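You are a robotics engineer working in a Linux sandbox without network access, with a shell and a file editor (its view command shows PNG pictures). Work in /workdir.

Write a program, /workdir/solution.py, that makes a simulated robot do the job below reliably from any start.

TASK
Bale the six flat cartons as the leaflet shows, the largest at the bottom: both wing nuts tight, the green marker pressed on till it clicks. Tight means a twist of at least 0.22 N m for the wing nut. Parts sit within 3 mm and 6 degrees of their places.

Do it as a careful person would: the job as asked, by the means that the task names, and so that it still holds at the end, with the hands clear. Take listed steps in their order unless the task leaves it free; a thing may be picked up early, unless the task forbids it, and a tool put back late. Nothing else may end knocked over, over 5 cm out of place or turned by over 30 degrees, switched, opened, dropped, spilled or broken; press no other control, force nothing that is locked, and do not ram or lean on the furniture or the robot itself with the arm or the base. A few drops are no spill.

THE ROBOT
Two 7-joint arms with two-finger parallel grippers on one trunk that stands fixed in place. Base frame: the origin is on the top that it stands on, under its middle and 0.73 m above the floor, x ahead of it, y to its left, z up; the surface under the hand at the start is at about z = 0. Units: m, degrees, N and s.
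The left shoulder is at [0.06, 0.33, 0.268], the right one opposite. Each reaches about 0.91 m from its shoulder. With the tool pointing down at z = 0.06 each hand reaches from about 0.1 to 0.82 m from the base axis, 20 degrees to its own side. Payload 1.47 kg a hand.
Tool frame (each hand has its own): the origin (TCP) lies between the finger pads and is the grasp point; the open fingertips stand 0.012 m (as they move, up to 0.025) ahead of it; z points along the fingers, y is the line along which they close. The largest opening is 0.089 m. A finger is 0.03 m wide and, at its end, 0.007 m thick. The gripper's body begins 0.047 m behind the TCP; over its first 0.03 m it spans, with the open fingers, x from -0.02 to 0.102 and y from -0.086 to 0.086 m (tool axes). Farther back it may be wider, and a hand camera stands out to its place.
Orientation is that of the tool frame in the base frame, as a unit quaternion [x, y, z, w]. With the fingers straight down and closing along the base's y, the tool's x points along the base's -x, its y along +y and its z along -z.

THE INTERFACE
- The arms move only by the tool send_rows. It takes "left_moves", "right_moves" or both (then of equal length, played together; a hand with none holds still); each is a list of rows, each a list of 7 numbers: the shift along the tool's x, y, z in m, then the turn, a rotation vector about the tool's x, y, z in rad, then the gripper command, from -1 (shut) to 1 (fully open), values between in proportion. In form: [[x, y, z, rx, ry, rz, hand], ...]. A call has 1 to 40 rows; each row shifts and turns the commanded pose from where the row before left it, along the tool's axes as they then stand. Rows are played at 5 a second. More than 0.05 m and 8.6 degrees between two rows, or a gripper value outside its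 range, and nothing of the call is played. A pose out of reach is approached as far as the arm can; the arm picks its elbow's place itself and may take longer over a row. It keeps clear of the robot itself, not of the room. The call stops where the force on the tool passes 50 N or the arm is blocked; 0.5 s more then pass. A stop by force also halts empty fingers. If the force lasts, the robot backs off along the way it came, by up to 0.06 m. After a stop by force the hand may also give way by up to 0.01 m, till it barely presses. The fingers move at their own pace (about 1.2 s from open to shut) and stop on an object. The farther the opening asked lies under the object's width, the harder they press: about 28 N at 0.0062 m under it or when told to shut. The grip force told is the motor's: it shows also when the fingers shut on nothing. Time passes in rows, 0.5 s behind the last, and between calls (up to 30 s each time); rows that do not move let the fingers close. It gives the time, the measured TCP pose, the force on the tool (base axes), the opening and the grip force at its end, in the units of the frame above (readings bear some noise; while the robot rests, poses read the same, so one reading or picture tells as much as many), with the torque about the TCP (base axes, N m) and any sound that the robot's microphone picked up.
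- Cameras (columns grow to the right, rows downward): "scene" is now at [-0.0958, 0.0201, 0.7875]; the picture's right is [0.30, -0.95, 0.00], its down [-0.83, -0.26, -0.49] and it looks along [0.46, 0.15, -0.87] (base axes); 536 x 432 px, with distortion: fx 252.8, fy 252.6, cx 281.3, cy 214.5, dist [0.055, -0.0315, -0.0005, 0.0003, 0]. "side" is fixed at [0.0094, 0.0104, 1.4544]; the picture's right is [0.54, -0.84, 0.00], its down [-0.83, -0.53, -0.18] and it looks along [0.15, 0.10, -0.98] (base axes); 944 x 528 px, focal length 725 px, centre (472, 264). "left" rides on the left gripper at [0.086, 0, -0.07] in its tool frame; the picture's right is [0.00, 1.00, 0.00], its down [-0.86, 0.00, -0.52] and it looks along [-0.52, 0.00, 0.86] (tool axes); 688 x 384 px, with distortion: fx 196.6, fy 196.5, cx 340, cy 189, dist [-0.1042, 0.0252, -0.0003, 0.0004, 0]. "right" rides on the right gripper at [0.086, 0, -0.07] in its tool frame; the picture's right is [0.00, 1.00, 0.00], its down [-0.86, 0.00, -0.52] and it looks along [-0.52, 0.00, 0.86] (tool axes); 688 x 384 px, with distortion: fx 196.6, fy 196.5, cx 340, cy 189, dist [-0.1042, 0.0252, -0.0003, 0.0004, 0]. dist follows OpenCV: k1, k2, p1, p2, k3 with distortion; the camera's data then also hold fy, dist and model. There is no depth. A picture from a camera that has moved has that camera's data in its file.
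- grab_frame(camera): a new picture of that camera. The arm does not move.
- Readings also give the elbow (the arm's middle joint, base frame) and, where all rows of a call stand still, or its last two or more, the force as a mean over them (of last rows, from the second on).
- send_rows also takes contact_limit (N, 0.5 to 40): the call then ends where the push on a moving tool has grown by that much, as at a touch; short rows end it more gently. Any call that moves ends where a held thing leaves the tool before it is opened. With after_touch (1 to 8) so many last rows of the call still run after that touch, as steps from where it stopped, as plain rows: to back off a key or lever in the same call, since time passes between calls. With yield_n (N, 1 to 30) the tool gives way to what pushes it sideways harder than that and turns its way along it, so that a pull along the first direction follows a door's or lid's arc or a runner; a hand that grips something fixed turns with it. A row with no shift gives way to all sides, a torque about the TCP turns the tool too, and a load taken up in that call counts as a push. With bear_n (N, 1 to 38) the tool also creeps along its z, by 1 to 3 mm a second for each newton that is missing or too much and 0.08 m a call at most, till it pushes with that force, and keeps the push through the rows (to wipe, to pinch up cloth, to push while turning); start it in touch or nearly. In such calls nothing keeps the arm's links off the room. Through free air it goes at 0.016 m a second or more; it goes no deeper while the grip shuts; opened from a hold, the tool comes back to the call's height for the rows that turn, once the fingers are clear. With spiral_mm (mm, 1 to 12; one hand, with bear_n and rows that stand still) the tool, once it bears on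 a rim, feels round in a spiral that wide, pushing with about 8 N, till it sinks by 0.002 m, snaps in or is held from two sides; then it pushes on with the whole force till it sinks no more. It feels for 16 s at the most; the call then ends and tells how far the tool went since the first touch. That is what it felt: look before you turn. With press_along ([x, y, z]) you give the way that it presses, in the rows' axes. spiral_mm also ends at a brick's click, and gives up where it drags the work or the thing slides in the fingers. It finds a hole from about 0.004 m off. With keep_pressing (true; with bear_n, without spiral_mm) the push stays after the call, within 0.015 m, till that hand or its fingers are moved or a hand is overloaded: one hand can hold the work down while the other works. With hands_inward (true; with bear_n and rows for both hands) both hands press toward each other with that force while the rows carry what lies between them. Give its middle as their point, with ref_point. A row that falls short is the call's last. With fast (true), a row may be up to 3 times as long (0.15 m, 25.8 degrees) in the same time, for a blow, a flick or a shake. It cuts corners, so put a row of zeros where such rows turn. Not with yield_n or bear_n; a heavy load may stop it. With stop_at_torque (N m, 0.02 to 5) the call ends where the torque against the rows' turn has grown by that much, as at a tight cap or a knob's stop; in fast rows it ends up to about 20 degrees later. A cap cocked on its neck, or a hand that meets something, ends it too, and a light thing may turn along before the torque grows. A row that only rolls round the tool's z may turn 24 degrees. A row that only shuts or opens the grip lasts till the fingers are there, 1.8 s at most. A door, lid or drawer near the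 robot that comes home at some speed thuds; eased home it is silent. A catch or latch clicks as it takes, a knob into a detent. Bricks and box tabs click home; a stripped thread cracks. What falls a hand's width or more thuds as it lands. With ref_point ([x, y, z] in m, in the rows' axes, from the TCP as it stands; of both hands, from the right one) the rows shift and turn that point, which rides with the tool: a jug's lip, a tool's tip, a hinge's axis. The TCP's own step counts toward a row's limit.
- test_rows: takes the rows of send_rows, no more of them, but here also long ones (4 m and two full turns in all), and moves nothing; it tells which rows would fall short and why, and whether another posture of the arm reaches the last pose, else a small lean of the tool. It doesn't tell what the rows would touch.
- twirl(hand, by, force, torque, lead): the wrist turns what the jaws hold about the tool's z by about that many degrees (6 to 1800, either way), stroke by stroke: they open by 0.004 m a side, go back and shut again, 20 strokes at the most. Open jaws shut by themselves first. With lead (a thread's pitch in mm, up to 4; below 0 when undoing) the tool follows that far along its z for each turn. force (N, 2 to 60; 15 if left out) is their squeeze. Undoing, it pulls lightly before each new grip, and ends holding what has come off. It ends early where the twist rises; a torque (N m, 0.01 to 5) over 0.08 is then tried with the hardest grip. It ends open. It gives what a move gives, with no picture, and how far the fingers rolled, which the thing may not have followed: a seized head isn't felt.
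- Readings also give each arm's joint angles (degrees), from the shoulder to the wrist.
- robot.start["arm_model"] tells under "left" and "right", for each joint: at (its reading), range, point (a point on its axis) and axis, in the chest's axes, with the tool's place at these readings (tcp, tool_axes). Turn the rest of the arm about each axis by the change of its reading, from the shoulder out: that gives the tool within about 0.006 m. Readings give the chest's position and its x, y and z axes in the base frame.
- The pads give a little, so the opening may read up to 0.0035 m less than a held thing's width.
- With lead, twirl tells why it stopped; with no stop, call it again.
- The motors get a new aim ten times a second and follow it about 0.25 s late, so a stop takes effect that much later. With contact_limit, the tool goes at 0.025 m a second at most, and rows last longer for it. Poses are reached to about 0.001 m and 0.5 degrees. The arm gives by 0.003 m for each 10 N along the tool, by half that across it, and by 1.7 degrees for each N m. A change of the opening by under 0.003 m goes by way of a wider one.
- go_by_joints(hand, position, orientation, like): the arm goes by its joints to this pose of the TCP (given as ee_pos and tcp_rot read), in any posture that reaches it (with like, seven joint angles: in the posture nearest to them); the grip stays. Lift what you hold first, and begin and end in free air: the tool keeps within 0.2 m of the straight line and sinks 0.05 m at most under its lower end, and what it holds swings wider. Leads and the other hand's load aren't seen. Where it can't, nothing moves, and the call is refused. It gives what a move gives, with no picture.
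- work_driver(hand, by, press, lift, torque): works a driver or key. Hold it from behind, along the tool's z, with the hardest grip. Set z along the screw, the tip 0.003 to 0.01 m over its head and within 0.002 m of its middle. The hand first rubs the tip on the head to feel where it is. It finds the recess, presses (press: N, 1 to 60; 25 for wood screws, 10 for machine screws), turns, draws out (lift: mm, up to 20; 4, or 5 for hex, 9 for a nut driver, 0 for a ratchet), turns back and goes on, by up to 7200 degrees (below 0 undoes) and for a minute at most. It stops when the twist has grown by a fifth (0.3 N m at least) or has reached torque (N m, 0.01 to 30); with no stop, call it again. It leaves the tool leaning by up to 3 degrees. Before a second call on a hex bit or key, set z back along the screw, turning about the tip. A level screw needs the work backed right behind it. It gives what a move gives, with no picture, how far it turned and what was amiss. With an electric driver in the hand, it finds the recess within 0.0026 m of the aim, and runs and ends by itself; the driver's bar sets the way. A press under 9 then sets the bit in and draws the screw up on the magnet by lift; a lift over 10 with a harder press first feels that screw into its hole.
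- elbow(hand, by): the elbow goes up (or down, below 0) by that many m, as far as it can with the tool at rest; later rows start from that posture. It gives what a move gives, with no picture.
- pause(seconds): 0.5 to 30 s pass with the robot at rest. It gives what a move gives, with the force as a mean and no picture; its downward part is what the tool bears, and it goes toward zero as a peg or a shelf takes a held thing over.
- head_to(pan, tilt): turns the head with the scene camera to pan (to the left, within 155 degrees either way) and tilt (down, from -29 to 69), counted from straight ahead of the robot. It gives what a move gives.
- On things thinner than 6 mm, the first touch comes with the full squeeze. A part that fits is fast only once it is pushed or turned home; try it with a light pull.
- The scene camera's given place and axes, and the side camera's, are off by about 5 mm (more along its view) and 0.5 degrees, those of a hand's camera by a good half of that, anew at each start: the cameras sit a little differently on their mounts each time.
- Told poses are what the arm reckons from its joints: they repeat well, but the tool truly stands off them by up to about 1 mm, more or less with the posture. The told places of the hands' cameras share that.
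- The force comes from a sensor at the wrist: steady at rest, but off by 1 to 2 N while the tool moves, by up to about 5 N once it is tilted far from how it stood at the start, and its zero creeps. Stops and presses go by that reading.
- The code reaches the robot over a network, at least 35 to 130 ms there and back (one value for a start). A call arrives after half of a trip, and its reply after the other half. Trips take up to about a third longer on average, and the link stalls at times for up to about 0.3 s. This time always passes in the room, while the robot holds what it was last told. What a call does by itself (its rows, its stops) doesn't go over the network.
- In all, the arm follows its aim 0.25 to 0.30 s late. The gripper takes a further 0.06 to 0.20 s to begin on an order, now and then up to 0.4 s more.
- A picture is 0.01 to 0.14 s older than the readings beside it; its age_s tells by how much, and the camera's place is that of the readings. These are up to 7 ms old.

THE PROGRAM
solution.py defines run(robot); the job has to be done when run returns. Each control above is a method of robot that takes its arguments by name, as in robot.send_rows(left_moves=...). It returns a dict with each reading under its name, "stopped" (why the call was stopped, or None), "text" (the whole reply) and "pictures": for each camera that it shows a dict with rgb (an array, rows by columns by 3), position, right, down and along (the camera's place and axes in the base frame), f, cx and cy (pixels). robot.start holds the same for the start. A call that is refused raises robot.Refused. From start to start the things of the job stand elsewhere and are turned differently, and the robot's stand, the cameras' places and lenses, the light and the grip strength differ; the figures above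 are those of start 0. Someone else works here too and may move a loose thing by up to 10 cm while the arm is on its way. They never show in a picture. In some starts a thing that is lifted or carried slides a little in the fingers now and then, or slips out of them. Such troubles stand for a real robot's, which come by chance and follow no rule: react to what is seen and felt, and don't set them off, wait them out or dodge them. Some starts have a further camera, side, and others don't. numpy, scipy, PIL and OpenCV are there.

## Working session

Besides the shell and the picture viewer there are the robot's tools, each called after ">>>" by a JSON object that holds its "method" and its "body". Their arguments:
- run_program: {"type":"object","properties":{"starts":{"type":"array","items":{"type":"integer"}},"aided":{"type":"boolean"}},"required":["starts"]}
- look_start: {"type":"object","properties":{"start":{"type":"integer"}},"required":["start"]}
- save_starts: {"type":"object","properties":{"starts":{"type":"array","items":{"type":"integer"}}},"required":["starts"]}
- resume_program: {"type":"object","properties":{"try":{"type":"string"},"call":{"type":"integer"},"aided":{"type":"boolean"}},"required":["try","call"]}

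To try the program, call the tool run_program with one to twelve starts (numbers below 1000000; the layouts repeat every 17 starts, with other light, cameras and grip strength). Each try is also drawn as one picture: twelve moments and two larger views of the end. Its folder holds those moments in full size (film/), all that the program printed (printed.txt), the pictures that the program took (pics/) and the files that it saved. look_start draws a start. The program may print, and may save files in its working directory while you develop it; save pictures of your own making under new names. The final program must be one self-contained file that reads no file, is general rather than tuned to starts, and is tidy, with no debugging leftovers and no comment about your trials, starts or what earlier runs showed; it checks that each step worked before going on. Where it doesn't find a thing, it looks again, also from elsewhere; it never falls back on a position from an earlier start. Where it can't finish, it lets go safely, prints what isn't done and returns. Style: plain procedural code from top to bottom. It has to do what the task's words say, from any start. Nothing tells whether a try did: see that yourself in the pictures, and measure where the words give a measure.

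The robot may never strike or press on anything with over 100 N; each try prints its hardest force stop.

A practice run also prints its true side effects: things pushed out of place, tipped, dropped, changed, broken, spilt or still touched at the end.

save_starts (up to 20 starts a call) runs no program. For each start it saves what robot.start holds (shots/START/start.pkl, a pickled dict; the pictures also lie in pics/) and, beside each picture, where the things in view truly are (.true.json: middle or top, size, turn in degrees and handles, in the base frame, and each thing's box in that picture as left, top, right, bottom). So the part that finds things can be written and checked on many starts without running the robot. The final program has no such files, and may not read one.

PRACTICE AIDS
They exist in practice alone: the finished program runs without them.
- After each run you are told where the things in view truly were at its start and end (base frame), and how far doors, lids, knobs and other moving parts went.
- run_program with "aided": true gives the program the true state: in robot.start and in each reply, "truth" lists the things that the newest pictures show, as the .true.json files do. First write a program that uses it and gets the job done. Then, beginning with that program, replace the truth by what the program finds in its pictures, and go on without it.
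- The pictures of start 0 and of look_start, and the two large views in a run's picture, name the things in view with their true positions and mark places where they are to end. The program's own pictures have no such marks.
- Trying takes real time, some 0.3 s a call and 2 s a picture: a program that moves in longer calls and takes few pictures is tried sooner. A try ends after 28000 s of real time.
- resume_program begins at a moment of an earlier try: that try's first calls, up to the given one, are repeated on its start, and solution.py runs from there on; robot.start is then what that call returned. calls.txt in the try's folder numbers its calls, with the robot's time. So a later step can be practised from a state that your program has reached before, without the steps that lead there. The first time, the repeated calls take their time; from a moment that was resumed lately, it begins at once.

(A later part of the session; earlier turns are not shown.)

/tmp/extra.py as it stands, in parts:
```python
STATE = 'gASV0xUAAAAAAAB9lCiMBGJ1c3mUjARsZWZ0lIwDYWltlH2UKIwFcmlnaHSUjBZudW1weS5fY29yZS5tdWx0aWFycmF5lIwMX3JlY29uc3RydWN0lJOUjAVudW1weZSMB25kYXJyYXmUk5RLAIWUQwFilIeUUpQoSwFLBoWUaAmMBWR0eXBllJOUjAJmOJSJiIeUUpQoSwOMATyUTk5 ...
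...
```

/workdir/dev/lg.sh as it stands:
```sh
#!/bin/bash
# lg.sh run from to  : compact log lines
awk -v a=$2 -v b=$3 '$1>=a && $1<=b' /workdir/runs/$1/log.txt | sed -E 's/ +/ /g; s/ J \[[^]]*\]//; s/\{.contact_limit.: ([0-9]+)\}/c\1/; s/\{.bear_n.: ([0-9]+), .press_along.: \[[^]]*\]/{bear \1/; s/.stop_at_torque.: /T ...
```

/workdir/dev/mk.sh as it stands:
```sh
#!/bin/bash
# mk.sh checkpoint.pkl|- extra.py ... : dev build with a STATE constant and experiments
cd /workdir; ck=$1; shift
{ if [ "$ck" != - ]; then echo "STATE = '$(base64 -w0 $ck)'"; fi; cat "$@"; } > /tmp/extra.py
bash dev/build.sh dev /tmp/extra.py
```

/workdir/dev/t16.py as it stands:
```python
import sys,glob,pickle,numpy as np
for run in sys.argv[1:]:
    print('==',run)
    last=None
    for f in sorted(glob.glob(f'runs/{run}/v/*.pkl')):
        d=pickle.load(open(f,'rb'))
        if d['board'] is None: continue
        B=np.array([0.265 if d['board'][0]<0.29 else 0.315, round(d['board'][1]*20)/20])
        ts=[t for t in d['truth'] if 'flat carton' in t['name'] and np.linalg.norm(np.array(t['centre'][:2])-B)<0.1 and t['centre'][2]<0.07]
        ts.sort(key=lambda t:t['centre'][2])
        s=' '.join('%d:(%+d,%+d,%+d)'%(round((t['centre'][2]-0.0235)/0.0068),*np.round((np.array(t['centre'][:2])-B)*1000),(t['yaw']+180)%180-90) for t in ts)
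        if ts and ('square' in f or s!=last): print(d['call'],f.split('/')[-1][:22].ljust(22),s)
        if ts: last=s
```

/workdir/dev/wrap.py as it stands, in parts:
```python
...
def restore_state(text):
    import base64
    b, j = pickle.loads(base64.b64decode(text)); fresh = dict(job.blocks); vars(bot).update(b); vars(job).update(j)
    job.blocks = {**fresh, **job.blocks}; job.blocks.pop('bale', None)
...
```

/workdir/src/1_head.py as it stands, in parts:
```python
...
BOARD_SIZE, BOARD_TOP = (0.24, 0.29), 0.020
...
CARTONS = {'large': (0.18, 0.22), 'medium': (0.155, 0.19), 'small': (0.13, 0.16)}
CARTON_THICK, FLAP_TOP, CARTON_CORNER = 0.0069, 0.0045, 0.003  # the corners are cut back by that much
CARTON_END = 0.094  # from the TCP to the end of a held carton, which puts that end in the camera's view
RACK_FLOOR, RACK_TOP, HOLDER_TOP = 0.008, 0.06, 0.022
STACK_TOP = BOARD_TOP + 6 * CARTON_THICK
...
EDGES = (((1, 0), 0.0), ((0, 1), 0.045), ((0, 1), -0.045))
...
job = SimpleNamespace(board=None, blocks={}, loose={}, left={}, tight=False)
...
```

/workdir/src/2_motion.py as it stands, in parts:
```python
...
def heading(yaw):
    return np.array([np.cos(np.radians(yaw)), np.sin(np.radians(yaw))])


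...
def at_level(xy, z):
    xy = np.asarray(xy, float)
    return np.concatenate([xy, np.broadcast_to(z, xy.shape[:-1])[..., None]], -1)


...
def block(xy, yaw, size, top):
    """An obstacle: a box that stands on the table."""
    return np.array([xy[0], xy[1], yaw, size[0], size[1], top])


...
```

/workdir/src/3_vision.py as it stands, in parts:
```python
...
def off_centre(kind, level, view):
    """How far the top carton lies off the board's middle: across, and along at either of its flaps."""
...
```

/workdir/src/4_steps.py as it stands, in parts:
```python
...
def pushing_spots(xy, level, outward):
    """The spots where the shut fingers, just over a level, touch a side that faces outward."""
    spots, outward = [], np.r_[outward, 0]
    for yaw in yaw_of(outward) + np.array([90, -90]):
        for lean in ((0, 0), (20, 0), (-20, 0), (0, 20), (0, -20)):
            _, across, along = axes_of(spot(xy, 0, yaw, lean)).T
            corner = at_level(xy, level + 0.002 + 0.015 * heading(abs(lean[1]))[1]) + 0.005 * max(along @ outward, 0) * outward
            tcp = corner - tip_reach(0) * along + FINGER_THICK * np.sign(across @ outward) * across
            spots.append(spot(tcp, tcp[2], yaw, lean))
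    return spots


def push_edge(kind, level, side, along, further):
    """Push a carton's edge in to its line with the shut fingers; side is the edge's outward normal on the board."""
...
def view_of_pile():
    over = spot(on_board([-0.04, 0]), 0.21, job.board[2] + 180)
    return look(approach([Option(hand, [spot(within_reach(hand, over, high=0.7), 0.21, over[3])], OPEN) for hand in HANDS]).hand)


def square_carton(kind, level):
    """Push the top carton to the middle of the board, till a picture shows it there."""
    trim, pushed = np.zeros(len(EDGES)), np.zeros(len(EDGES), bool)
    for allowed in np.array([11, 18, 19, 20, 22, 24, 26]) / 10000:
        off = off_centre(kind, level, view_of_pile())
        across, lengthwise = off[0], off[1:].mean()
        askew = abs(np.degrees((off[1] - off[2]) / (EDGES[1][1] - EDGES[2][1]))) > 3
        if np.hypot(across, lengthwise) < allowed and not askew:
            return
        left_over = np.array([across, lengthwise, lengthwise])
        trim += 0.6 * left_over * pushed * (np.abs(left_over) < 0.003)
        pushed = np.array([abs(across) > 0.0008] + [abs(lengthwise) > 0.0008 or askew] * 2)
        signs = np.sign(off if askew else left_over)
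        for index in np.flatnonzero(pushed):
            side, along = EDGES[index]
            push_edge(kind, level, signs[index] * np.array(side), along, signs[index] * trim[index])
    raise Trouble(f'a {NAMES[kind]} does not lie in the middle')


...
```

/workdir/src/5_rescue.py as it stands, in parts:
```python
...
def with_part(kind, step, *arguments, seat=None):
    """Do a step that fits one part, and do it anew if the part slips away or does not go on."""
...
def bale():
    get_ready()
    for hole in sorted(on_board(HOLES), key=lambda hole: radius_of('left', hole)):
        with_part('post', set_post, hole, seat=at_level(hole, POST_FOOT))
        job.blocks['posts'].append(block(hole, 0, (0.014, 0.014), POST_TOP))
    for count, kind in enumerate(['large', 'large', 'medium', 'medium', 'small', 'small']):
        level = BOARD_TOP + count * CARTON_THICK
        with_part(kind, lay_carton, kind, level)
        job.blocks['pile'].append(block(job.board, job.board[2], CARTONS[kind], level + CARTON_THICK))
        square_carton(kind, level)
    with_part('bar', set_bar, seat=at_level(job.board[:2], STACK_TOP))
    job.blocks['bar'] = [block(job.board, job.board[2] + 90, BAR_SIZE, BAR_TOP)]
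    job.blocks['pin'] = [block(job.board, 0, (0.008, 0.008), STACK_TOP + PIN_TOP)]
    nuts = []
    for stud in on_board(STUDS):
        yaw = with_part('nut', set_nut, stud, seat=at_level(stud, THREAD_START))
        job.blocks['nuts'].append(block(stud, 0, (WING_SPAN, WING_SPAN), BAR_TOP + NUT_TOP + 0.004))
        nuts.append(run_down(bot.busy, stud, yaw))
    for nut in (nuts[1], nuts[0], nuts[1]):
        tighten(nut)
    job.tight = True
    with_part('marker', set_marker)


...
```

```bash
cd /workdir && for r in 043_start50 044_start65 044_start41 045_start1 045_start2 045_start40; do python dev/t16.py $r | awk 'NR==1 || /square/' | cut -c1-130; done
```

```text
== 043_start50
180 035_square_carton_larg 0:(-3,+2,+0)
207 036_square_carton_larg 0:(+0,+0,+0)
224 037_square_carton_larg 0:(-1,+2,+0)
246 040_square_carton_larg 0:(-1,+2,+0) 1:(-4,+3,+0)
272 041_square_carton_larg 0:(-1,+2,+0) 1:(+0,+0,+0)
296 042_square_carton_larg 0:(-1,+2,+0) 1:(+0,+2,+0)
343 048_square_carton_medi 0:(-1,+2,+0) 1:(-1,+2,+0) 2:(-2,+2,+0)
369 049_square_carton_medi 0:(-1,+2,+0) 1:(-1,+2,+0) 2:(+0,+0,+0)
426 056_square_carton_medi 0:(-1,+2,+0) 1:(-1,+2,+0) 2:(-1,+1,+0) 3:(-4,+2,+0)
453 057_square_carton_medi 0:(-1,+2,+0) 1:(-1,+2,+0) 2:(-1,+1,+0) 3:(+0,+0,-1)
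470 058_square_carton_medi 0:(-1,+2,+0) 1:(-1,+2,+0) 2:(-1,+1,+0) 3:(+0,+1,-1)
493 061_square_carton_smal 0:(-1,+2,+0) 1:(-1,+2,+0) 2:(-1,+1,+0) 3:(+0,+1,-1) 4:(-1,+1,+0)
526 065_square_carton_smal 0:(-1,+2,+0) 1:(-1,+2,+0) 2:(-1,+1,+0) 3:(+0,+1,-1) 4:(-2,+0,+0) 5:(-1,+4,+1)
551 066_square_carton_smal 0:(-1,+2,+0) 1:(-1,+2,+0) 2:(-1,+0,+0) 3:(+0,+1,-1) 4:(-2,+0,+0) 5:(+0,+0,+0)
== 044_start65
176 033_square_carton_larg 0:(-3,+0,+0)
187 034_square_carton_larg 0:(-1,+0,+0)
209 037_square_carton_larg 0:(-1,+0,+0) 1:(-4,+1,+0)
234 038_square_carton_larg 0:(-1,+0,+0) 1:(+1,+0,+0)
256 041_square_carton_medi 0:(-1,+0,+0) 1:(+0,+0,+0) 2:(-5,+0,+0)
267 042_square_carton_medi 0:(-1,+0,+0) 1:(+0,+0,+0) 2:(-1,+0,+0)
293 046_square_carton_medi 0:(-1,+0,+0) 1:(+0,+0,+0) 2:(-1,+0,+0) 3:(-1,+1,+0)
314 047_square_carton_medi 0:(-1,+0,+0) 1:(+0,+0,+0) 2:(-1,+0,+0) 3:(-1,-1,+0)
337 048_square_carton_medi 0:(-1,+0,+0) 1:(+0,+0,+0) 2:(-1,+0,+0) 3:(+0,+1,+0)
360 051_square_carton_smal 0:(-1,+0,+0) 1:(+0,+0,+0) 2:(-1,+1,+0) 3:(+0,+2,+0) 4:(-2,+1,+1)
371 052_square_carton_smal 0:(-1,+0,+0) 1:(+0,+0,+0) 2:(-1,+1,+0) 3:(+0,+2,+0) 4:(-1,+1,+0)
408 056_square_carton_smal 0:(-1,+0,+0) 1:(+0,+0,+0) 2:(-1,+0,+0) 3:(-1,+1,+0) 4:(-2,+1,+1) 5:(-3,+1,+1)
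433 057_square_carton_smal 0:(-1,+0,+0) 1:(+0,+0,+0) 2:(-1,+0,+0) 3:(-1,+1,+0) 4:(-2,+1,+1) 5:(-1,+0,+0)
== 044_start41
177 034_square_carton_larg 0:(-3,+1,+0)
188 035_square_carton_larg 0:(+1,+1,+0)
210 038_square_carton_larg 0:(+1,+1,+0) 1:(-4,+1,+0)
236 039_square_carton_larg 0:(+1,+1,+0) 1:(+1,-1,+0)
259 042_square_carton_medi 0:(+1,+1,+0) 1:(+1,-1,+0) 2:(-1,+1,+0)
270 043_square_carton_medi 0:(+1,+1,+0) 1:(+1,-1,+0) 2:(+0,+1,+0)
292 046_square_carton_medi 0:(+1,+1,+0) 1:(+1,-1,+0) 2:(+0,+1,+0) 3:(-3,+1,+0)
303 047_square_carton_medi 0:(+1,+1,+0) 1:(+1,-1,+0) 2:(+0,+1,+0) 3:(+1,+1,+0)
326 050_square_carton_smal 0:(+1,+1,+0) 1:(+0,-1,+0) 2:(+0,+1,+0) 3:(+1,+1,+0) 4:(-2,+1,+0)
352 051_square_carton_smal 0:(+1,+1,+0) 1:(+0,-1,+0) 2:(+0,+1,+0) 3:(+1,+1,+0) 4:(+0,-1,+0)
389 055_square_carton_smal 0:(+1,+1,+0) 1:(+0,-1,+0) 2:(+0,+1,+0) 3:(+0,+0,+0) 4:(-1,-1,+0) 5:(-1,+2,+0)
408 056_square_carton_smal 0:(+1,+1,+0) 1:(+0,-1,+0) 2:(+0,+1,+0) 3:(+0,+0,+0) 4:(-1,-1,+0) 5:(-2,-1,+0)
431 057_square_carton_smal 0:(+1,+1,+0) 1:(+0,-1,+0) 2:(+0,+1,+0) 3:(+0,+0,+0) 4:(-1,-1,+0) 5:(+0,+1,+0)
== 045_start1
184 034_square_carton_larg 0:(-3,+1,+0)
211 035_square_carton_larg 0:(+0,-1,+0)
233 038_square_carton_larg 0:(+0,-1,+0) 1:(-4,+3,+0)
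259 039_square_carton_larg 0:(+0,-1,+0) 1:(+0,-1,-1)
282 042_square_carton_medi 0:(+0,-1,+0) 1:(+0,-1,-1) 2:(-4,+0,+0)
293 043_square_carton_medi 0:(+0,-1,+0) 1:(+0,-1,-1) 2:(+0,+0,+0)
315 046_square_carton_medi 0:(+0,-1,+0) 1:(+0,-1,-1) 2:(+0,+0,+0) 3:(-4,+2,+0)
342 047_square_carton_medi 0:(+0,-1,+0) 1:(+0,-1,-1) 2:(+0,+0,+0) 3:(-1,-1,+0)
364 050_square_carton_smal 0:(+0,-1,+0) 1:(+0,-1,-1) 2:(+0,+0,+0) 3:(-1,-1,+0) 4:(-4,+1,+0)
375 051_square_carton_smal 0:(+0,-1,+0) 1:(+0,-1,-1) 2:(+0,+0,+0) 3:(-1,-1,+0) 4:(+0,+1,+0)
417 056_square_carton_smal 0:(+0,-1,+0) 1:(+0,-1,-1) 2:(+0,+0,+0) 3:(-1,-1,+0) 4:(-2,+1,+0) 5:(-3,-1,+0)
440 057_square_carton_smal 0:(+0,-1,+0) 1:(+0,-1,-1) 2:(+0,+0,+0) 3:(-1,-1,+0) 4:(-2,+1,+0) 5:(+1,+1,+0)
== 045_start2
243 043_square_carton_larg 0:(-3,+1,+0)
270 044_square_carton_larg 0:(+0,-1,+0)
313 049_square_carton_larg 0:(-1,+0,+0) 1:(-4,+1,+0)
340 050_square_carton_larg 0:(-1,+0,+0) 1:(+0,-1,+0)
363 053_square_carton_medi 0:(-1,+0,+0) 1:(+0,-1,+0) 2:(-3,+0,+0)
374 054_square_carton_medi 0:(-1,+0,+0) 1:(+0,-1,+0) 2:(+0,+0,+0)
411 058_square_carton_medi 0:(-1,+0,+0) 1:(+0,-1,+0) 2:(-1,+0,+0) 3:(-5,+1,+0)
437 059_square_carton_medi 0:(-1,+0,+0) 1:(+0,-1,+0) 2:(-1,+0,+0) 3:(+0,-1,+0)
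475 063_square_carton_smal 0:(-2,+0,+0) 1:(+0,-1,+0) 2:(-1,+0,+0) 3:(+0,-1,+0) 4:(-3,+3,+0)
500 064_square_carton_smal 0:(-2,+0,+0) 1:(+0,-1,+0) 2:(-1,+0,+0) 3:(+0,-1,+0) 4:(-1,-2,+0)
539 068_square_carton_smal 0:(-2,+0,+0) 1:(+0,-1,+0) 2:(-1,+0,+0) 3:(+0,-1,+0) 4:(-1,-2,+0) 5:(-1,+2,+0)
567 069_square_carton_smal 0:(-2,+0,+0) 1:(+0,-1,+0) 2:(-1,+0,+0) 3:(+0,-1,+0) 4:(-1,-2,+0) 5:(+0,+0,+0)
== 045_start40
181 034_square_carton_larg 0:(-3,+3,+0)
204 035_square_carton_larg 0:(-1,-1,+0)
228 038_square_carton_larg 0:(-3,+0,+0) 1:(-4,+2,+0)
251 039_square_carton_larg 0:(-3,+0,+0) 1:(-1,+0,-1)
273 042_square_carton_medi 0:(-3,+0,+0) 1:(-1,+0,-1) 2:(-3,+0,+0)
284 043_square_carton_medi 0:(-3,+0,+0) 1:(-1,+0,-1) 2:(+0,+0,+0)
306 046_square_carton_medi 0:(-3,+0,+0) 1:(-1,+0,-1) 2:(+0,+0,+0) 3:(-3,+0,+0)
318 047_square_carton_medi 0:(-3,+0,+0) 1:(-1,+0,-1) 2:(+0,+0,+0) 3:(+0,+1,+0)
342 050_square_carton_smal 0:(-3,+0,+0) 1:(-1,+0,-1) 2:(+0,+0,+0) 3:(+0,+1,+0) 4:(-1,+1,+0)
359 051_square_carton_smal 0:(-3,+0,+0) 1:(-1,+0,-1) 2:(+0,+0,+0) 3:(+0,+0,+0) 4:(-1,-1,+0)
396 055_square_carton_smal 0:(-3,+0,+0) 1:(-1,+0,-1) 2:(-1,+0,+0) 3:(+0,+0,+0) 4:(-2,-1,+0) 5:(-2,+1,+0)
419 056_square_carton_smal 0:(-3,+0,+0) 1:(-1,+0,-1) 2:(-1,+0,+0) 3:(+0,+0,+0) 4:(-2,-1,+0) 5:(+0,+0,+0)
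```

```bash
cd /workdir && bash dev/lg.sh 045_start40 204 228 200 | cut -c1-210
```

```text
 204 386.8 look 35 square_carton_large
 204 386.8 > off_centre large 0.02
 204 386.8 truth ([0.314, 0.299, 0.024], -90.0, 0) [-1. -1.]
 204 386.8 < off_centre [-0.0011 -0.0009 0.0004]
 204 386.8 > lay_carton large 0.0269
 204 386.8 > take large
 205 386.8 . l 1 [0.3085, 0.2954, 0.21] a [-180, 0, 0] w 0.0239 F [-0.2, 0.4, -0.6] Mz 0.02 
 207 388.6 . l 10 [0.3305, 0.6014, 0.2575] a [180, 0, 0] w 0.0239 F [-0.4, 0.3, -0.3] Mz 0.0 
 207 391.3 chose left [ 0.3306 0.6009 0.187 179.6 0. 0. ] 0.024 room 0.1579 strain 0.48
 209 392.4 look 36 take_large
 209 392.4 > locate large [ 0.3146 0.6011 -0.4 ]
 209 392.4 truth ([0.315, 0.604, 0.098], 0.0, 92) score 0.30 err [ 0.6 -3.7 -1. ]
 209 392.4 < locate [ 0.3156 0.6003 -1. ]
 210 392.4 . l 1 [0.3319, 0.5995, 0.2322] a [179, 0, 0] w 0.0239 F [-0.2, 0.2, -0.3] Mz 0.01 
 211 394.1 . l 12 c5 [0.3323, 0.5995, 0.1857] a [179, 0, 0] w 0.0239 F [-0.7, 0.4, 0.0] Mz 0.0 
 212 397.2 . l 1 [0.3324, 0.6015, 0.1868] a [180, -1, 0] w 0.0076 F [-0.4, 4.0, -0.3] Mz 0.28 
 212 398.6 < take ('left', np.float64(0.18557513242729123))
 213 398.6 . l 3 [0.332, 0.5992, 0.2458] a [179, 0, 0] w 0.0068 F [0.2, 0.1, -0.8] Mz 0.01 
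 213 399.8 > land left [ 0.3421 0.2838 0.166 90.004 40. 0. ]
 214 399.8 . l 20 [0.3659, 0.2843, 0.2729] a [90, 40, 0] w 0.0068 F [-1.1, 0.3, -1.9] Mz 0.03 
 215 404.5 . l 2 [0.3658, 0.2841, 0.1924] a [90, 40, 0] w 0.0068 F [-1.2, 0.4, -1.8] Mz 0.04 
 216 405.5 . l 35 {'contact_limit': 1.2} [0.3554, 0.2842, 0.1809] a [90, 40, 0] w 0.0068 F [-1.0, 0.4, -2.4] Mz 0.05 row 17 (left hand): TOUCH by as much as 
 217 409.5 . l 1 [0.3576, 0.284, 0.1831] a [90, 40, 0] w 0.0068 F [-1.4, 0.3, -1.7] Mz 0.03 
 218 410.4 . l 23 {'contact_limit': 1.2} [0.3425, 0.284, 0.1663] a [90, 40, 0] w 0.0068 F [-1.1, 0.0, -1.8] Mz 0.0 row 23 (left hand): TOUCH by as much as 
 218 416.1 < land 0.00034271315904616754
 218 416.1 > slid_aside left
 220 417.2 look 37 slid_aside_left
 220 417.2 truth ([0.286, 0.302, 0.098], -90.0, 50) aside -0.0020
 220 417.2 < slid_aside -0.0004999999999999475
 221 417.2 . l 1 [0.3426, 0.284, 0.1662] a [90, 40, 0] w 0.012 F [-0.7, 0.2, -1.5] Mz 0.02 
 222 418.3 . l 16 c8 [0.3629, 0.2838, 0.0631] a [90, 27, 0] w 0.0851 F [-1.0, 0.3, -0.8] Mz 0.03 
 223 423.3 . l 7 [0.3792, 0.2839, 0.0944] a [90, 27, 0] w 0.0851 F [-0.5, 0.3, -0.8] Mz 0.02 
 224 425.3 . l 2 [0.3788, 0.284, 0.1503] a [90, 27, 0] w 0.0851 F [-0.5, 0.0, -1.3] Mz 0.01 
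 224 426.4 > square_carton large 0.0269
 226 426.4 . l 14 [0.3076, 0.2953, 0.2093] a [-180, 0, 0] w 0.0887 F [-0.3, 0.7, -0.4] Mz 0.02 
 226 429.9 chose left [ 0.3076 0.2952 0.21 180.004 0. 0. ] 0.0888 room 0.1426 strain 0.73
 228 431.0 look 38 square_carton_large
 228 431.0 > off_centre large 0.0269
 228 431.0 truth ([0.311, 0.302, 0.031], -90.0, 0) [-4. 2.]
 228 431.0 < off_centre [-0.0049 0.0016 0.0024]
 228 431.0 > push_edge large 0.0269 [-1. -0.] 0.0 -0.0
```

```bash
cd /workdir && bash dev/lg.sh 044_start41 196 212 200 | cut -c1-210
```

```text
 196 348.8 . l 1 [0.3317, 0.4016, 0.1879] a [180, -1, 0] w 0.0077 F [-0.5, 3.0, -0.1] Mz 0.25 
 196 350.3 < take ('left', np.float64(0.18787513242729123))
 197 350.3 . l 4 [0.3316, 0.3995, 0.2485] a [179, 0, 0] w 0.0066 F [-0.4, 0.2, -0.6] Mz 0.0 
 197 351.9 > land left [ 0.3426 0.0841 0.166 90.0155 40. 0. ]
 198 351.9 . l 20 [0.3664, 0.0843, 0.2729] a [90, 40, 0] w 0.0066 F [-0.3, 0.2, -0.4] Mz 0.02 
 199 356.6 . l 2 [0.3649, 0.0845, 0.1926] a [90, 40, 0] w 0.0066 F [-0.3, 0.2, -0.6] Mz 0.02 
 200 357.9 . l 35 {'contact_limit': 1.2} [0.3432, 0.0843, 0.1666] a [90, 40, 0] w 0.0066 F [-0.4, 0.3, -0.2] Mz 0.04 row 35 (left hand): TOUCH by as much as 
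 200 365.8 < land 0.0007063180675454561
 200 365.8 > slid_aside left
 202 366.9 look 37 slid_aside_left
 202 366.9 truth ([0.285, 0.101, 0.098], -90.0, 50) aside -0.0010
 202 366.9 < slid_aside -0.0004999999999999475
 203 366.9 . l 1 [0.3433, 0.0842, 0.1666] a [90, 40, 0] w 0.0119 F [-0.5, 0.0, 0.1] Mz 0.0 
 204 368.7 . l 16 c8 [0.3633, 0.084, 0.0641] a [90, 27, 0] w 0.0851 F [0.0, 0.2, -0.5] Mz 0.01 
 205 373.8 . l 7 [0.3797, 0.0841, 0.0951] a [90, 27, 0] w 0.0851 F [-0.5, 0.3, -0.4] Mz 0.03 
 206 376.0 . l 2 [0.379, 0.0844, 0.1502] a [90, 27, 0] w 0.0851 F [-0.4, 0.0, -0.4] Mz 0.0 
 206 377.1 > square_carton large 0.0269
 208 377.1 . l 14 [0.2749, 0.0997, 0.2095] a [180, 0, 0] w 0.0889 F [-0.3, -0.1, -0.1] Mz 0.0 
 208 380.7 chose left [ 0.2754 0.1001 0.21 180.0155 0. 0. ] 0.0888 room 0.1704 strain 0.58
 210 381.8 look 38 square_carton_large
 210 381.8 > off_centre large 0.0269
 210 381.8 truth ([0.311, 0.101, 0.031], -90.0, 0) [-4. 1.]
 210 381.8 < off_centre [-0.004 0.0011 0.0019]
 210 381.8 > push_edge large 0.0269 [-1. -0.] 0.0 -0.0
 211 381.8 . l 1 [0.275, 0.0997, 0.21] a [180, 0, 0] w 0.0 F [-0.6, 0.1, -0.3] Mz 0.0 
```

```bash
cd /workdir && cp -r src old/src_045 && python - <<'E'
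import re
p='src/4_steps.py'; s=open(p).read()
s=s.replace('''def square_carton(kind, level):
    """Push the top carton to the middle of the board, till a picture shows it there."""
    trim,''','''def square_carton(kind, level, floor):
    """Push the top carton to the middle of the board, till a picture shows it there.

    A carton slips toward the robot as it is laid, and drags along the one below. So the first push
    reaches down to the floor level of the cartons of this size, and takes both.
    """
    push_edge(kind, floor, np.array([-1, 0]), 0.0, 0.0005)
    trim,''')
open(p,'w').write(s)
p='src/5_rescue.py'; s=open(p).read()
s=s.replace('''    for count, kind in enumerate(['large', 'large', 'medium', 'medium', 'small', 'small']):
        level = BOARD_TOP + count * CARTON_THICK
        with_part(kind, lay_carton, kind, level)
        job.blocks['pile'].append(block(job.board, job.board[2], CARTONS[kind], level + CARTON_THICK))
        square_carton(kind, level)
''','''    for kind, floor in zip(CARTONS, BOARD_TOP + np.array([0, 2, 4]) * CARTON_THICK):
        for level in (floor, floor + CARTON_THICK):
            with_part(kind, lay_carton, kind, level)
            job.blocks['pile'].append(block(job.board, job.board[2], CARTONS[kind], level + CARTON_THICK))
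            square_carton(kind, level, floor)
''')
open(p,'w').write(s)
E
cat > dev/x11.py <<'E'
def bale():
    restore_state(STATE)
    for kind, floor in zip(CARTONS, BOARD_TOP + np.array([0, 2, 4]) * CARTON_THICK):
        for level in (floor, floor + CARTON_THICK):
            with_part(kind, lay_carton, kind, level)
            job.blocks['pile'].append(block(job.board, job.board[2], CARTONS[kind], level + CARTON_THICK))
            square_carton(kind, level, floor)
E
bash dev/mk.sh runs/040_start49/ck/0157_large.pkl dev/x11.py
```

```text
(no output)
```

>>> {"method": "resume_program", "body": {"try": "040_start49", "call": 157, "aided": true}}

```text
start 49: the program ran to its end; ended at 811 s after 306 calls; force stops 0; side effects: none; picture: runs/046_start49/film.png
truly, at the start (base frame, m): guide post middle [0.221, 0.039, 0.043], turned 90.0 degrees; guide post middle [0.269, 0.039, 0.043], turned 90.0 degrees; guide post middle [0.221, -0.009, 0.043], turned 90.0 degrees; guide post middle [0.269, -0.009, 0.043], turned 90.0 degrees; large flat carton middle [0.315, 0.672, 0.098], turned 0.0 degrees; large flat carton middle [0.315, 0.604, 0.098], turned 0.0 degrees; medium flat carton middle [0.315, 0.642, 0.086], turned 0.0 degrees; medium flat carton middle [0.315, 0.54, 0.086], turned 0.0 degrees; small flat carton middle [0.315, 0.574, 0.073], turned 0.0 degrees; small flat carton middle [0.315, 0.506, 0.073], turned 0.0 degrees; press bar middle [0.297, 0.099, 0.014], turned -6.0 degrees; wing nut middle [0.337, -0.036, 0.012], turned 66.0 degrees; wing nut middle [0.482, 0.063, 0.012], turned 91.0 degrees; bale marker middle [0.605, -0.004, 0.009], turned -135.0 degrees; leaflet middle [0.619, 0.279, 0.133], turned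 -91.0 degrees; green return box lid flap middle [0.33, -0.225, 0.002], turned to -0.0 degrees (shut 90.0, open 0.0)
truly, at the end (base frame, m): guide post middle [0.416, 0.24, 0.043], turned -43.0 degrees; guide post middle [0.214, 0.36, 0.043], turned 34.0 degrees; guide post middle [0.416, 0.36, 0.043], turned -122.0 degrees; guide post middle [0.214, 0.24, 0.043], turned 34.0 degrees; large flat carton middle [0.316, 0.3, 0.024], turned -90.0 degrees; large flat carton middle [0.314, 0.3, 0.031], turned -90.0 degrees; medium flat carton middle [0.315, 0.301, 0.037], turned -90.0 degrees; medium flat carton middle [0.314, 0.301, 0.044], turned -90.0 degrees; small flat carton middle [0.315, 0.299, 0.051], turned -90.0 degrees; small flat carton middle [0.315, 0.299, 0.058], turned -90.0 degrees; press bar middle [0.297, 0.099, 0.014], turned -6.0 degrees; wing nut middle [0.337, -0.036, 0.012], turned 66.0 degrees; wing nut middle [0.482, 0.063, 0.012], turned 91.0 degrees; bale marker middle [0.605, -0.004, 0.009], turned -135.0 degrees; green return box left front ear middle [0.219, -0.569, 0.002], turned to -0.0 degrees (shut 90.0, open 0.0); green return box left side middle [0.219, -0.482, 0.002], turned to -0.0 degrees (shut 90.0, open 0.0)
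truly, parts that move: green return box lid flap turns from 90 (shut) to 0 (open) degrees: -0 at the start, -0 to -0 on the way, -0 at the end; green return box left front ear turns from 90 (shut) to 0 (open) degrees: -0 at the start, -0 to -0 on the way, -0 at the end; green return box front wall turns from 90 (shut) to 0 (open) degrees: -0 at the start, -0 to -0 on the way, -0 at the end; green return box lid turns from 90 (shut) to 0 (open) degrees: -0 at the start, -0 to -0 on the way, -0 at the end; green return box left lid wing turns from 90 (shut) to 0 (open) degrees: 0 at the start, 0 to 0 on the way, 0 at the end; green return box left side turns from 90 (shut) to 0 (open) degrees: -0 at the start, -0 to -0 on the way, -0 at the end
The bale is done.
calls 306 cpu 9 events []
```

```bash
cd /workdir; python dev/t16.py 046_start49 | cut -c1-130; grep -E "push_edge|chose|< off_centre" runs/046_start49/log.txt | grep -A1 -E "push_edge|off_centre" | grep -v "^--" | cut -c1-150 | grep -vE "0.21 +1[78]" | head -70
```

```text
== 046_start49
28 003_square_carton_larg 0:(+0,+1,+0)
45 004_square_carton_larg 0:(+0,+0,+0)
94 009_square_carton_larg 0:(+1,+0,+0) 1:(+4,+1,+0)
117 010_square_carton_larg 0:(+0,+0,+0) 1:(-1,+0,+0)
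146 013_square_carton_medi 0:(+1,+0,+0) 1:(-1,+0,+0) 2:(+0,+1,+0)
175 016_square_carton_medi 0:(+1,+0,+0) 1:(-1,+0,+0) 2:(+0,+1,+0) 3:(+10,+0,+0)
186 017_square_carton_medi 0:(+1,+0,+0) 1:(-1,+0,+0) 2:(+0,+1,+0) 3:(-1,+1,+0)
215 020_square_carton_smal 0:(+1,+0,+0) 1:(-1,+0,+0) 2:(+0,+1,+0) 3:(-1,+1,+0) 4:(+7,+1,+1)
238 021_square_carton_smal 0:(+1,+0,+0) 1:(-1,+0,+0) 2:(+0,+1,+0) 3:(-1,+1,+0) 4:(-1,+0,+0)
262 023_slid_aside_left.pk 0:(+1,+0,+0) 1:(-1,+0,+0) 2:(+0,+1,+0) 3:(-1,+1,+0) 4:(-2,+0,+0)
282 025_square_carton_smal 0:(+1,+0,+0) 1:(-1,+0,+0) 2:(+0,+1,+0) 3:(-1,+1,+0) 4:(+0,-1,+0) 5:(+10,+3,+0)
305 026_square_carton_smal 0:(+1,+0,+0) 1:(-1,+0,+0) 2:(+0,+1,+0) 3:(-1,+1,+0) 4:(+0,-1,+0) 5:(+0,-1,+0)
  17   313.6    > push_edge large 0.02 [-1  0] 0.0 0.0005
  20   321.6      chose left [  0.2253   0.3003   0.047  269.9433 -20.       0.    ] 0 room 0.0018 strain 0.92
  28   332.5    < off_centre [-0.0006  0.0014  0.0018]
  28   332.5    > push_edge large 0.02 [0. 1.] 0.045 0.0
  31   337.0      chose left [  0.3594   0.4167   0.0463 179.9433   0.       0.    ] 0 room 0.0020 strain 0.73
  35   342.1    > push_edge large 0.02 [0. 1.] -0.045 0.0
  37   348.9      chose left [ 0.2694  0.4168  0.0463 -0.0567  0.      0.    ] 0 room 0.0020 strain 0.97
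  45   362.0    < off_centre [-0.0009  0.0006  0.0005]
  48   366.7      chose left [  0.3296   0.6008   0.187  180.5      0.       0.    ] 0.024 room 0.2225 strain 0.48
  83   430.5    > push_edge large 0.02 [-1  0] 0.0 0.0005
  86   439.1      chose left [  0.2253   0.3003   0.047  269.9433 -20.       0.    ] 0 room 0.0018 strain 0.92
  94   449.8    < off_centre [0.004  0.0009 0.0009]
  94   449.8    > push_edge large 0.0269 [1. 0.] 0.0 0.0
  97   455.5      chose left [  0.4108   0.3001   0.0532 -90.0567   0.       0.    ] 0 room 0.0089 strain 0.69
 101   460.2    > push_edge large 0.0269 [0. 1.] 0.045 0.0
 103   464.3      chose left [  0.3594   0.4167   0.0532 179.9433   0.       0.    ] 0 room 0.0089 strain 0.70
 107   469.2    > push_edge large 0.0269 [0. 1.] -0.045 0.0
 109   476.0      chose left [ 0.2694  0.4168  0.0532 -0.0567  0.      0.    ] 0 room 0.0089 strain 0.96
 117   489.3    < off_centre [-0.0009  0.0009  0.0003]
 120   494.2      chose left [  0.3139   0.6405   0.162  180.4      0.       0.    ] 0.024 room 0.1967 strain 0.45
 135   525.6    > push_edge medium 0.0338 [-1  0] 0.0 0.0005
 138   530.0      chose left [ 0.2378  0.3003  0.0608 89.9433 20.      0.    ] 0 room 0.0156 strain 0.86
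 146   540.8    < off_centre [0.     0.001  0.0008]
 149   545.4      chose left [  0.3146   0.5405   0.162  180.2      0.       0.    ] 0.024 room 0.1022 strain 0.55
 164   577.5    > push_edge medium 0.0338 [-1  0] 0.0 0.0005
 167   581.9      chose left [ 0.2378  0.3003  0.0608 89.9433 20.      0.    ] 0 room 0.0156 strain 0.86
 175   592.8    < off_centre [0.0074 0.0009 0.0006]
 175   592.8    > push_edge medium 0.0407 [1. 0.] 0.0 0.0
 178   598.5      chose left [ 0.3983  0.3001  0.067  89.9433  0.      0.    ] 0 room 0.0227 strain 0.64
 186   609.4    < off_centre [-0.0009  0.0013  0.001 ]
 189   614.2      chose left [  0.3001   0.5753   0.137  179.6      0.       0.    ] 0.024 room 0.1277 strain 0.53
 204   645.1    > push_edge small 0.0476 [-1  0] 0.0 0.0005
 207   653.7      chose left [  0.2503   0.3003   0.0746 269.9433 -20.       0.    ] 0 room 0.0285 strain 0.80
 215   664.4    < off_centre [0.0079 0.0014 0.0006]
 215   664.4    > push_edge small 0.0476 [1. 0.] 0.0 0.0
 218   670.1      chose left [ 0.3858  0.3001  0.0739 89.9433  0.      0.    ] 0 room 0.0296 strain 0.62
 222   675.0    > push_edge small 0.0476 [0. 1.] 0.045 0.0
 224   678.6      chose left [  0.3594   0.3867   0.0739 179.9433   0.       0.    ] 0 room 0.0236 strain 0.64
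 228   683.3    > push_edge small 0.0476 [0. 1.] -0.045 0.0
 230   685.6      chose left [  0.2694   0.3868   0.0739 179.9433   0.       0.    ] 0 room 0.0209 strain 0.98
 238   694.5    < off_centre [-0.0011 -0.0004  0.0003]
 241   698.6      chose left [  0.2991   0.5077   0.137  180.1      0.       0.    ] 0.024 room 0.0622 strain 0.61
 271   758.7    > push_edge small 0.0476 [-1  0] 0.0 0.0005
 274   766.8      chose left [  0.2503   0.3003   0.0746 269.9433 -20.       0.    ] 0 room 0.0285 strain 0.80
 282   777.4    < off_centre [0.0081 0.0025 0.0025]
 282   777.4    > push_edge small 0.05450000000000001 [1. 0.] 0.0 0.0
 285   783.1      chose left [ 0.3858  0.3001  0.0808 89.9433  0.      0.    ] 0 room 0.0365 strain 0.59
 289   788.2    > push_edge small 0.05450000000000001 [0. 1.] 0.045 0.0
 291   791.8      chose left [  0.3594   0.3867   0.0808 179.9433   0.       0.    ] 0 room 0.0260 strain 0.64
 295   796.5    > push_edge small 0.05450000000000001 [0. 1.] -0.045 0.0
 297   798.9      chose left [  0.2694   0.3868   0.0808 179.9433   0.       0.    ] 0 room 0.0260 strain 0.97
 305   808.0    < off_centre [ 0.0003 -0.0009 -0.0003]
```

```bash
cd /workdir && bash dev/lg.sh 046_start49 158 175 200 | cut -c1-170;  bash dev/lg.sh 046_start49 195 215 200 | cut -c1-170; python dev/t16.py 040_start49 | grep square | cut -c1-130
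```

```text
 158 560.0 . l 35 {'contact_limit': 1.2} [0.3484, 0.2992, 0.1617] a [90, 40, 0] w 0.0068 F [0.1, 0.7, -0.2] Mz 0.05 row 35 (left hand): TOUCH by as much as 
 158 567.9 < land 0.000944855827278661
 158 567.9 > slid_aside left
 160 569.0 look 15 slid_aside_left
 160 569.0 truth ([0.299, 0.3, 0.102], -90.0, 50) aside 0.0002
 160 569.0 < slid_aside 0.0005000000000000534
 161 569.0 . l 1 [0.3485, 0.2991, 0.1616] a [90, 40, 0] w 0.012 F [0.2, 0.6, -0.2] Mz 0.05 
 162 570.1 . l 16 c8 [0.359, 0.2992, 0.0768] a [90, 27, 0] w 0.0848 F [-0.1, 0.5, -0.5] Mz 0.03 
 163 574.5 . l 7 [0.3753, 0.2993, 0.1079] a [90, 27, 0] w 0.0848 F [-0.1, 0.2, -0.2] Mz 0.0 
 164 576.5 . l 2 [0.3747, 0.299, 0.1501] a [90, 27, 0] w 0.0848 F [0.0, 0.1, -0.5] Mz 0.0 
 164 577.5 > square_carton medium 0.0407 0.0338
 164 577.5 > push_edge medium 0.0338 [-1 0] 0.0 0.0005
 165 577.5 . l 1 [0.3751, 0.2993, 0.1502] a [90, 27, 0] w 0.0 F [0.0, 0.4, -0.3] Mz 0.02 
 167 579.6 . l 8 [0.2184, 0.3006, 0.0774] a [90, 20, 0] w 0.0 F [-0.1, 0.2, -0.5] Mz 0.01 
 167 581.9 chose left [ 0.2378 0.3003 0.0608 89.9433 20. 0. ] 0 room 0.0156 strain 0.86
 168 581.9 . l 5 c3 [0.2176, 0.3006, 0.0609] a [90, 20, 0] w 0.0 F [0.1, 0.4, -0.1] Mz 0.01 
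 169 583.5 . l 6 c5 [0.238, 0.3005, 0.0611] a [90, 20, 0] w 0.0 F [-0.6, 0.2, -0.4] Mz 0.0 
 170 585.3 . l 1 [0.2337, 0.3005, 0.061] a [90, 20, 0] w 0.0 F [-0.1, 0.2, -0.3] Mz 0.0 
 171 586.1 . l 1 [0.2334, 0.3009, 0.0918] a [90, 20, 0] w 0.0 F [-0.2, 0.6, -0.7] Mz 0.01 
 173 587.0 . l 14 [0.3079, 0.2959, 0.2099] a [-180, 0, 0] w 0.0888 F [0.0, 0.1, -0.4] Mz -0.01 
 173 591.7 chose left [ 0.3076 0.2956 0.21 179.9433 0. 0. ] 0.0888 room 0.1426 strain 0.73
 175 592.8 look 16 square_carton_medium
 175 592.8 > off_centre medium 0.0407
 175 592.8 truth ([0.325, 0.3, 0.044], -90.0, 0) [10. 0.]
 175 592.8 < off_centre [0.0074 0.0009 0.0006]
 175 592.8 > push_edge medium 0.0407 [1. 0.] 0.0 0.0
 195 621.4 . l 4 [0.3009, 0.5739, 0.1981] a [180, 0, 0] w 0.0068 F [-0.2, 0.3, -0.9] Mz -0.01 
 195 622.9 > land left [ 0.3444 0.3142 0.1484 89.9433 40. 0. ]
 196 622.9 . l 18 [0.3669, 0.3141, 0.2565] a [90, 40, 0] w 0.0068 F [-0.1, 0.0, 0.0] Mz 0.0 
 197 627.1 . l 3 [0.3674, 0.314, 0.1752] a [90, 40, 0] w 0.0068 F [0.0, 0.4, -0.2] Mz 0.03 
 198 628.4 . l 35 {'contact_limit': 1.2} [0.3446, 0.3143, 0.1491] a [90, 40, 0] w 0.0068 F [0.3, 0.2, 0.6] Mz 0.03 
 198 636.0 < land 0.0005199495958757719
 198 636.0 > slid_aside left
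 200 637.1 look 19 slid_aside_left
 200 637.1 truth ([0.303, 0.3, 0.1], -90.0, 50) aside 0.0005
 200 637.1 < slid_aside 0.0005000000000000534
 201 637.1 . l 1 [0.3444, 0.3144, 0.1489] a [90, 40, 0] w 0.012 F [0.0, 0.5, -0.3] Mz 0.04 
 202 638.2 . l 16 c8 [0.3465, 0.3138, 0.084] a [90, 27, 0] w 0.0852 F [-0.4, 0.5, 0.0] Mz 0.03 
 203 642.2 . l 7 [0.362, 0.3136, 0.1152] a [90, 27, 0] w 0.0852 F [-0.2, 0.6, -0.2] Mz 0.03 
 204 644.2 . l 1 [0.3616, 0.3141, 0.15] a [90, 27, 0] w 0.0852 F [0.1, 0.2, -0.2] Mz 0.01 
 204 645.1 > square_carton small 0.0476 0.0476
 204 645.1 > push_edge small 0.0476 [-1 0] 0.0 0.0005
 205 645.1 . l 1 [0.3618, 0.3138, 0.1504] a [90, 27, 0] w 0.0 F [0.0, 0.5, -0.2] Mz 0.03 
 207 646.9 . l 30 [0.2296, 0.3003, 0.0912] a [-90, -20, 0] w 0.0 F [0.2, 0.1, -0.3] Mz -0.01 
 207 653.7 chose left [ 0.2503 0.3003 0.0746 269.9433 -20. 0. ] 0 room 0.0285 strain 0.80
 208 653.7 . l 5 c3 [0.2305, 0.3, 0.0748] a [-90, -20, 0] w 0.0 F [-0.2, 0.3, -0.4] Mz 0.01 
 209 655.3 . l 5 c5 [0.2507, 0.3, 0.0748] a [-90, -20, 0] w 0.0 F [-0.5, 0.3, -0.5] Mz 0.02 
 210 657.0 . l 1 [0.2467, 0.3006, 0.0746] a [-90, -20, 0] w 0.0 F [0.0, 0.2, -0.4] Mz 0.0 
 211 657.8 . l 1 [0.2457, 0.2998, 0.1052] a [-90, -20, 0] w 0.0 F [-0.1, 0.2, -0.7] Mz 0.0 
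 213 658.6 . l 14 [0.3076, 0.2951, 0.2106] a [180, 0, 0] w 0.0888 F [-0.2, 0.2, -0.2] Mz -0.01 
 213 663.3 chose left [ 0.3076 0.2956 0.21 179.9433 0. 0. ] 0.0888 room 0.1426 strain 0.73
 215 664.4 look 20 square_carton_small
 215 664.4 > off_centre small 0.0476
 215 664.4 truth ([0.322, 0.301, 0.051], -89.0, 0) [7. 1.]
 215 664.4 < off_centre [0.0079 0.0014 0.0006]
 215 664.4 > push_edge small 0.0476 [1. 0.] 0.0 0.0
176 033_square_carton_larg 0:(-3,+1,+0)
187 034_square_carton_larg 0:(-1,+1,+0)
207 036_square_carton_larg 0:(-4,-2,+0) 1:(-4,+5,+0)
230 037_square_carton_larg 0:(-3,-2,+0) 1:(-2,+0,+0)
262 042_square_carton_medi 0:(-3,-2,+0) 1:(-2,+0,+0) 2:(-2,-1,+0)
273 043_square_carton_medi 0:(-3,-2,+0) 1:(-2,+0,+0) 2:(+0,+0,+0)
293 045_square_carton_medi 0:(-3,-2,+0) 1:(-2,+0,+0) 2:(+0,+0,+0) 3:(-1,+1,+0)
310 046_square_carton_medi 0:(-3,-2,+0) 1:(-2,+0,+0) 2:(+0,+0,+0) 3:(-1,+0,+0)
330 048_square_carton_smal 0:(-3,-2,+0) 1:(-2,+0,+0) 2:(+0,+0,+0) 3:(-1,+0,+0) 4:(-2,-2,+0)
351 049_square_carton_smal 0:(-3,-2,+0) 1:(-2,+0,+0) 2:(+0,+0,+0) 3:(-1,+0,+0) 4:(-2,+1,+1)
379 053_square_carton_smal 0:(-3,-2,+0) 1:(-2,+0,+0) 2:(-1,+0,+0) 3:(-2,+0,+0) 4:(-3,+1,+0) 5:(-1,+4,+0)
396 054_square_carton_smal 0:(-3,-2,+0) 1:(-2,+0,+0) 2:(-1,+0,+0) 3:(-2,+0,+0) 4:(-3,+1,+0) 5:(-1,-1,+0)
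```

```bash
cd /workdir && cp old/src_045/*.py src/ && python - <<'E'
p='src/4_steps.py'; s=open(p).read()
s=s.replace('''    trim, pushed = np.zeros(len(EDGES)), np.zeros(len(EDGES), bool)
''','''    goal = np.array([CARTON_CREEP, 0, 0])
    trim, pushed = -goal, np.zeros(len(EDGES), bool)
''')
s=s.replace('''        off = off_centre(kind, level, view_of_pile())
''','''        off = off_centre(kind, level, view_of_pile()) - goal
''')
s=s.replace('''            corner = at_level(xy, level + 0.002 + 0.015 * heading(abs(lean[1]))[1]) + 0.005 * max(along @ outward, 0) * outward
''','''            corner = at_level(xy, level + 0.002 + 0.015 * heading(abs(lean[1]))[1])
            corner += 0.003 * max(along @ outward, 0) * (outward + [0, 0, 1])  # leaning over it, they meet its upper edge
''')
open(p,'w').write(s)
p='src/1_head.py'; s=open(p).read()
s=s.replace('''RACK_FLOOR, RACK_TOP''','''CARTON_CREEP = 0.0009  # how far a carton is dragged toward the robot as others are laid on it
RACK_FLOOR, RACK_TOP''')
open(p,'w').write(s)
E
awk 'length>130 {print FILENAME": "FNR": "length}' src/*.py; awk 'length>120' src/*.py | wc -l
```

```text
src/1_head.py: 46: 137
src/1_head.py: 71: 135
src/2_motion.py: 56: 132
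src/3_vision.py: 85: 132
src/3_vision.py: 279: 131
src/3_vision.py: 311: 132
src/3_vision.py: 394: 137
src/5_rescue.py: 54: 136
src/5_rescue.py: 78: 141
src/5_rescue.py: 252: 135
32
```

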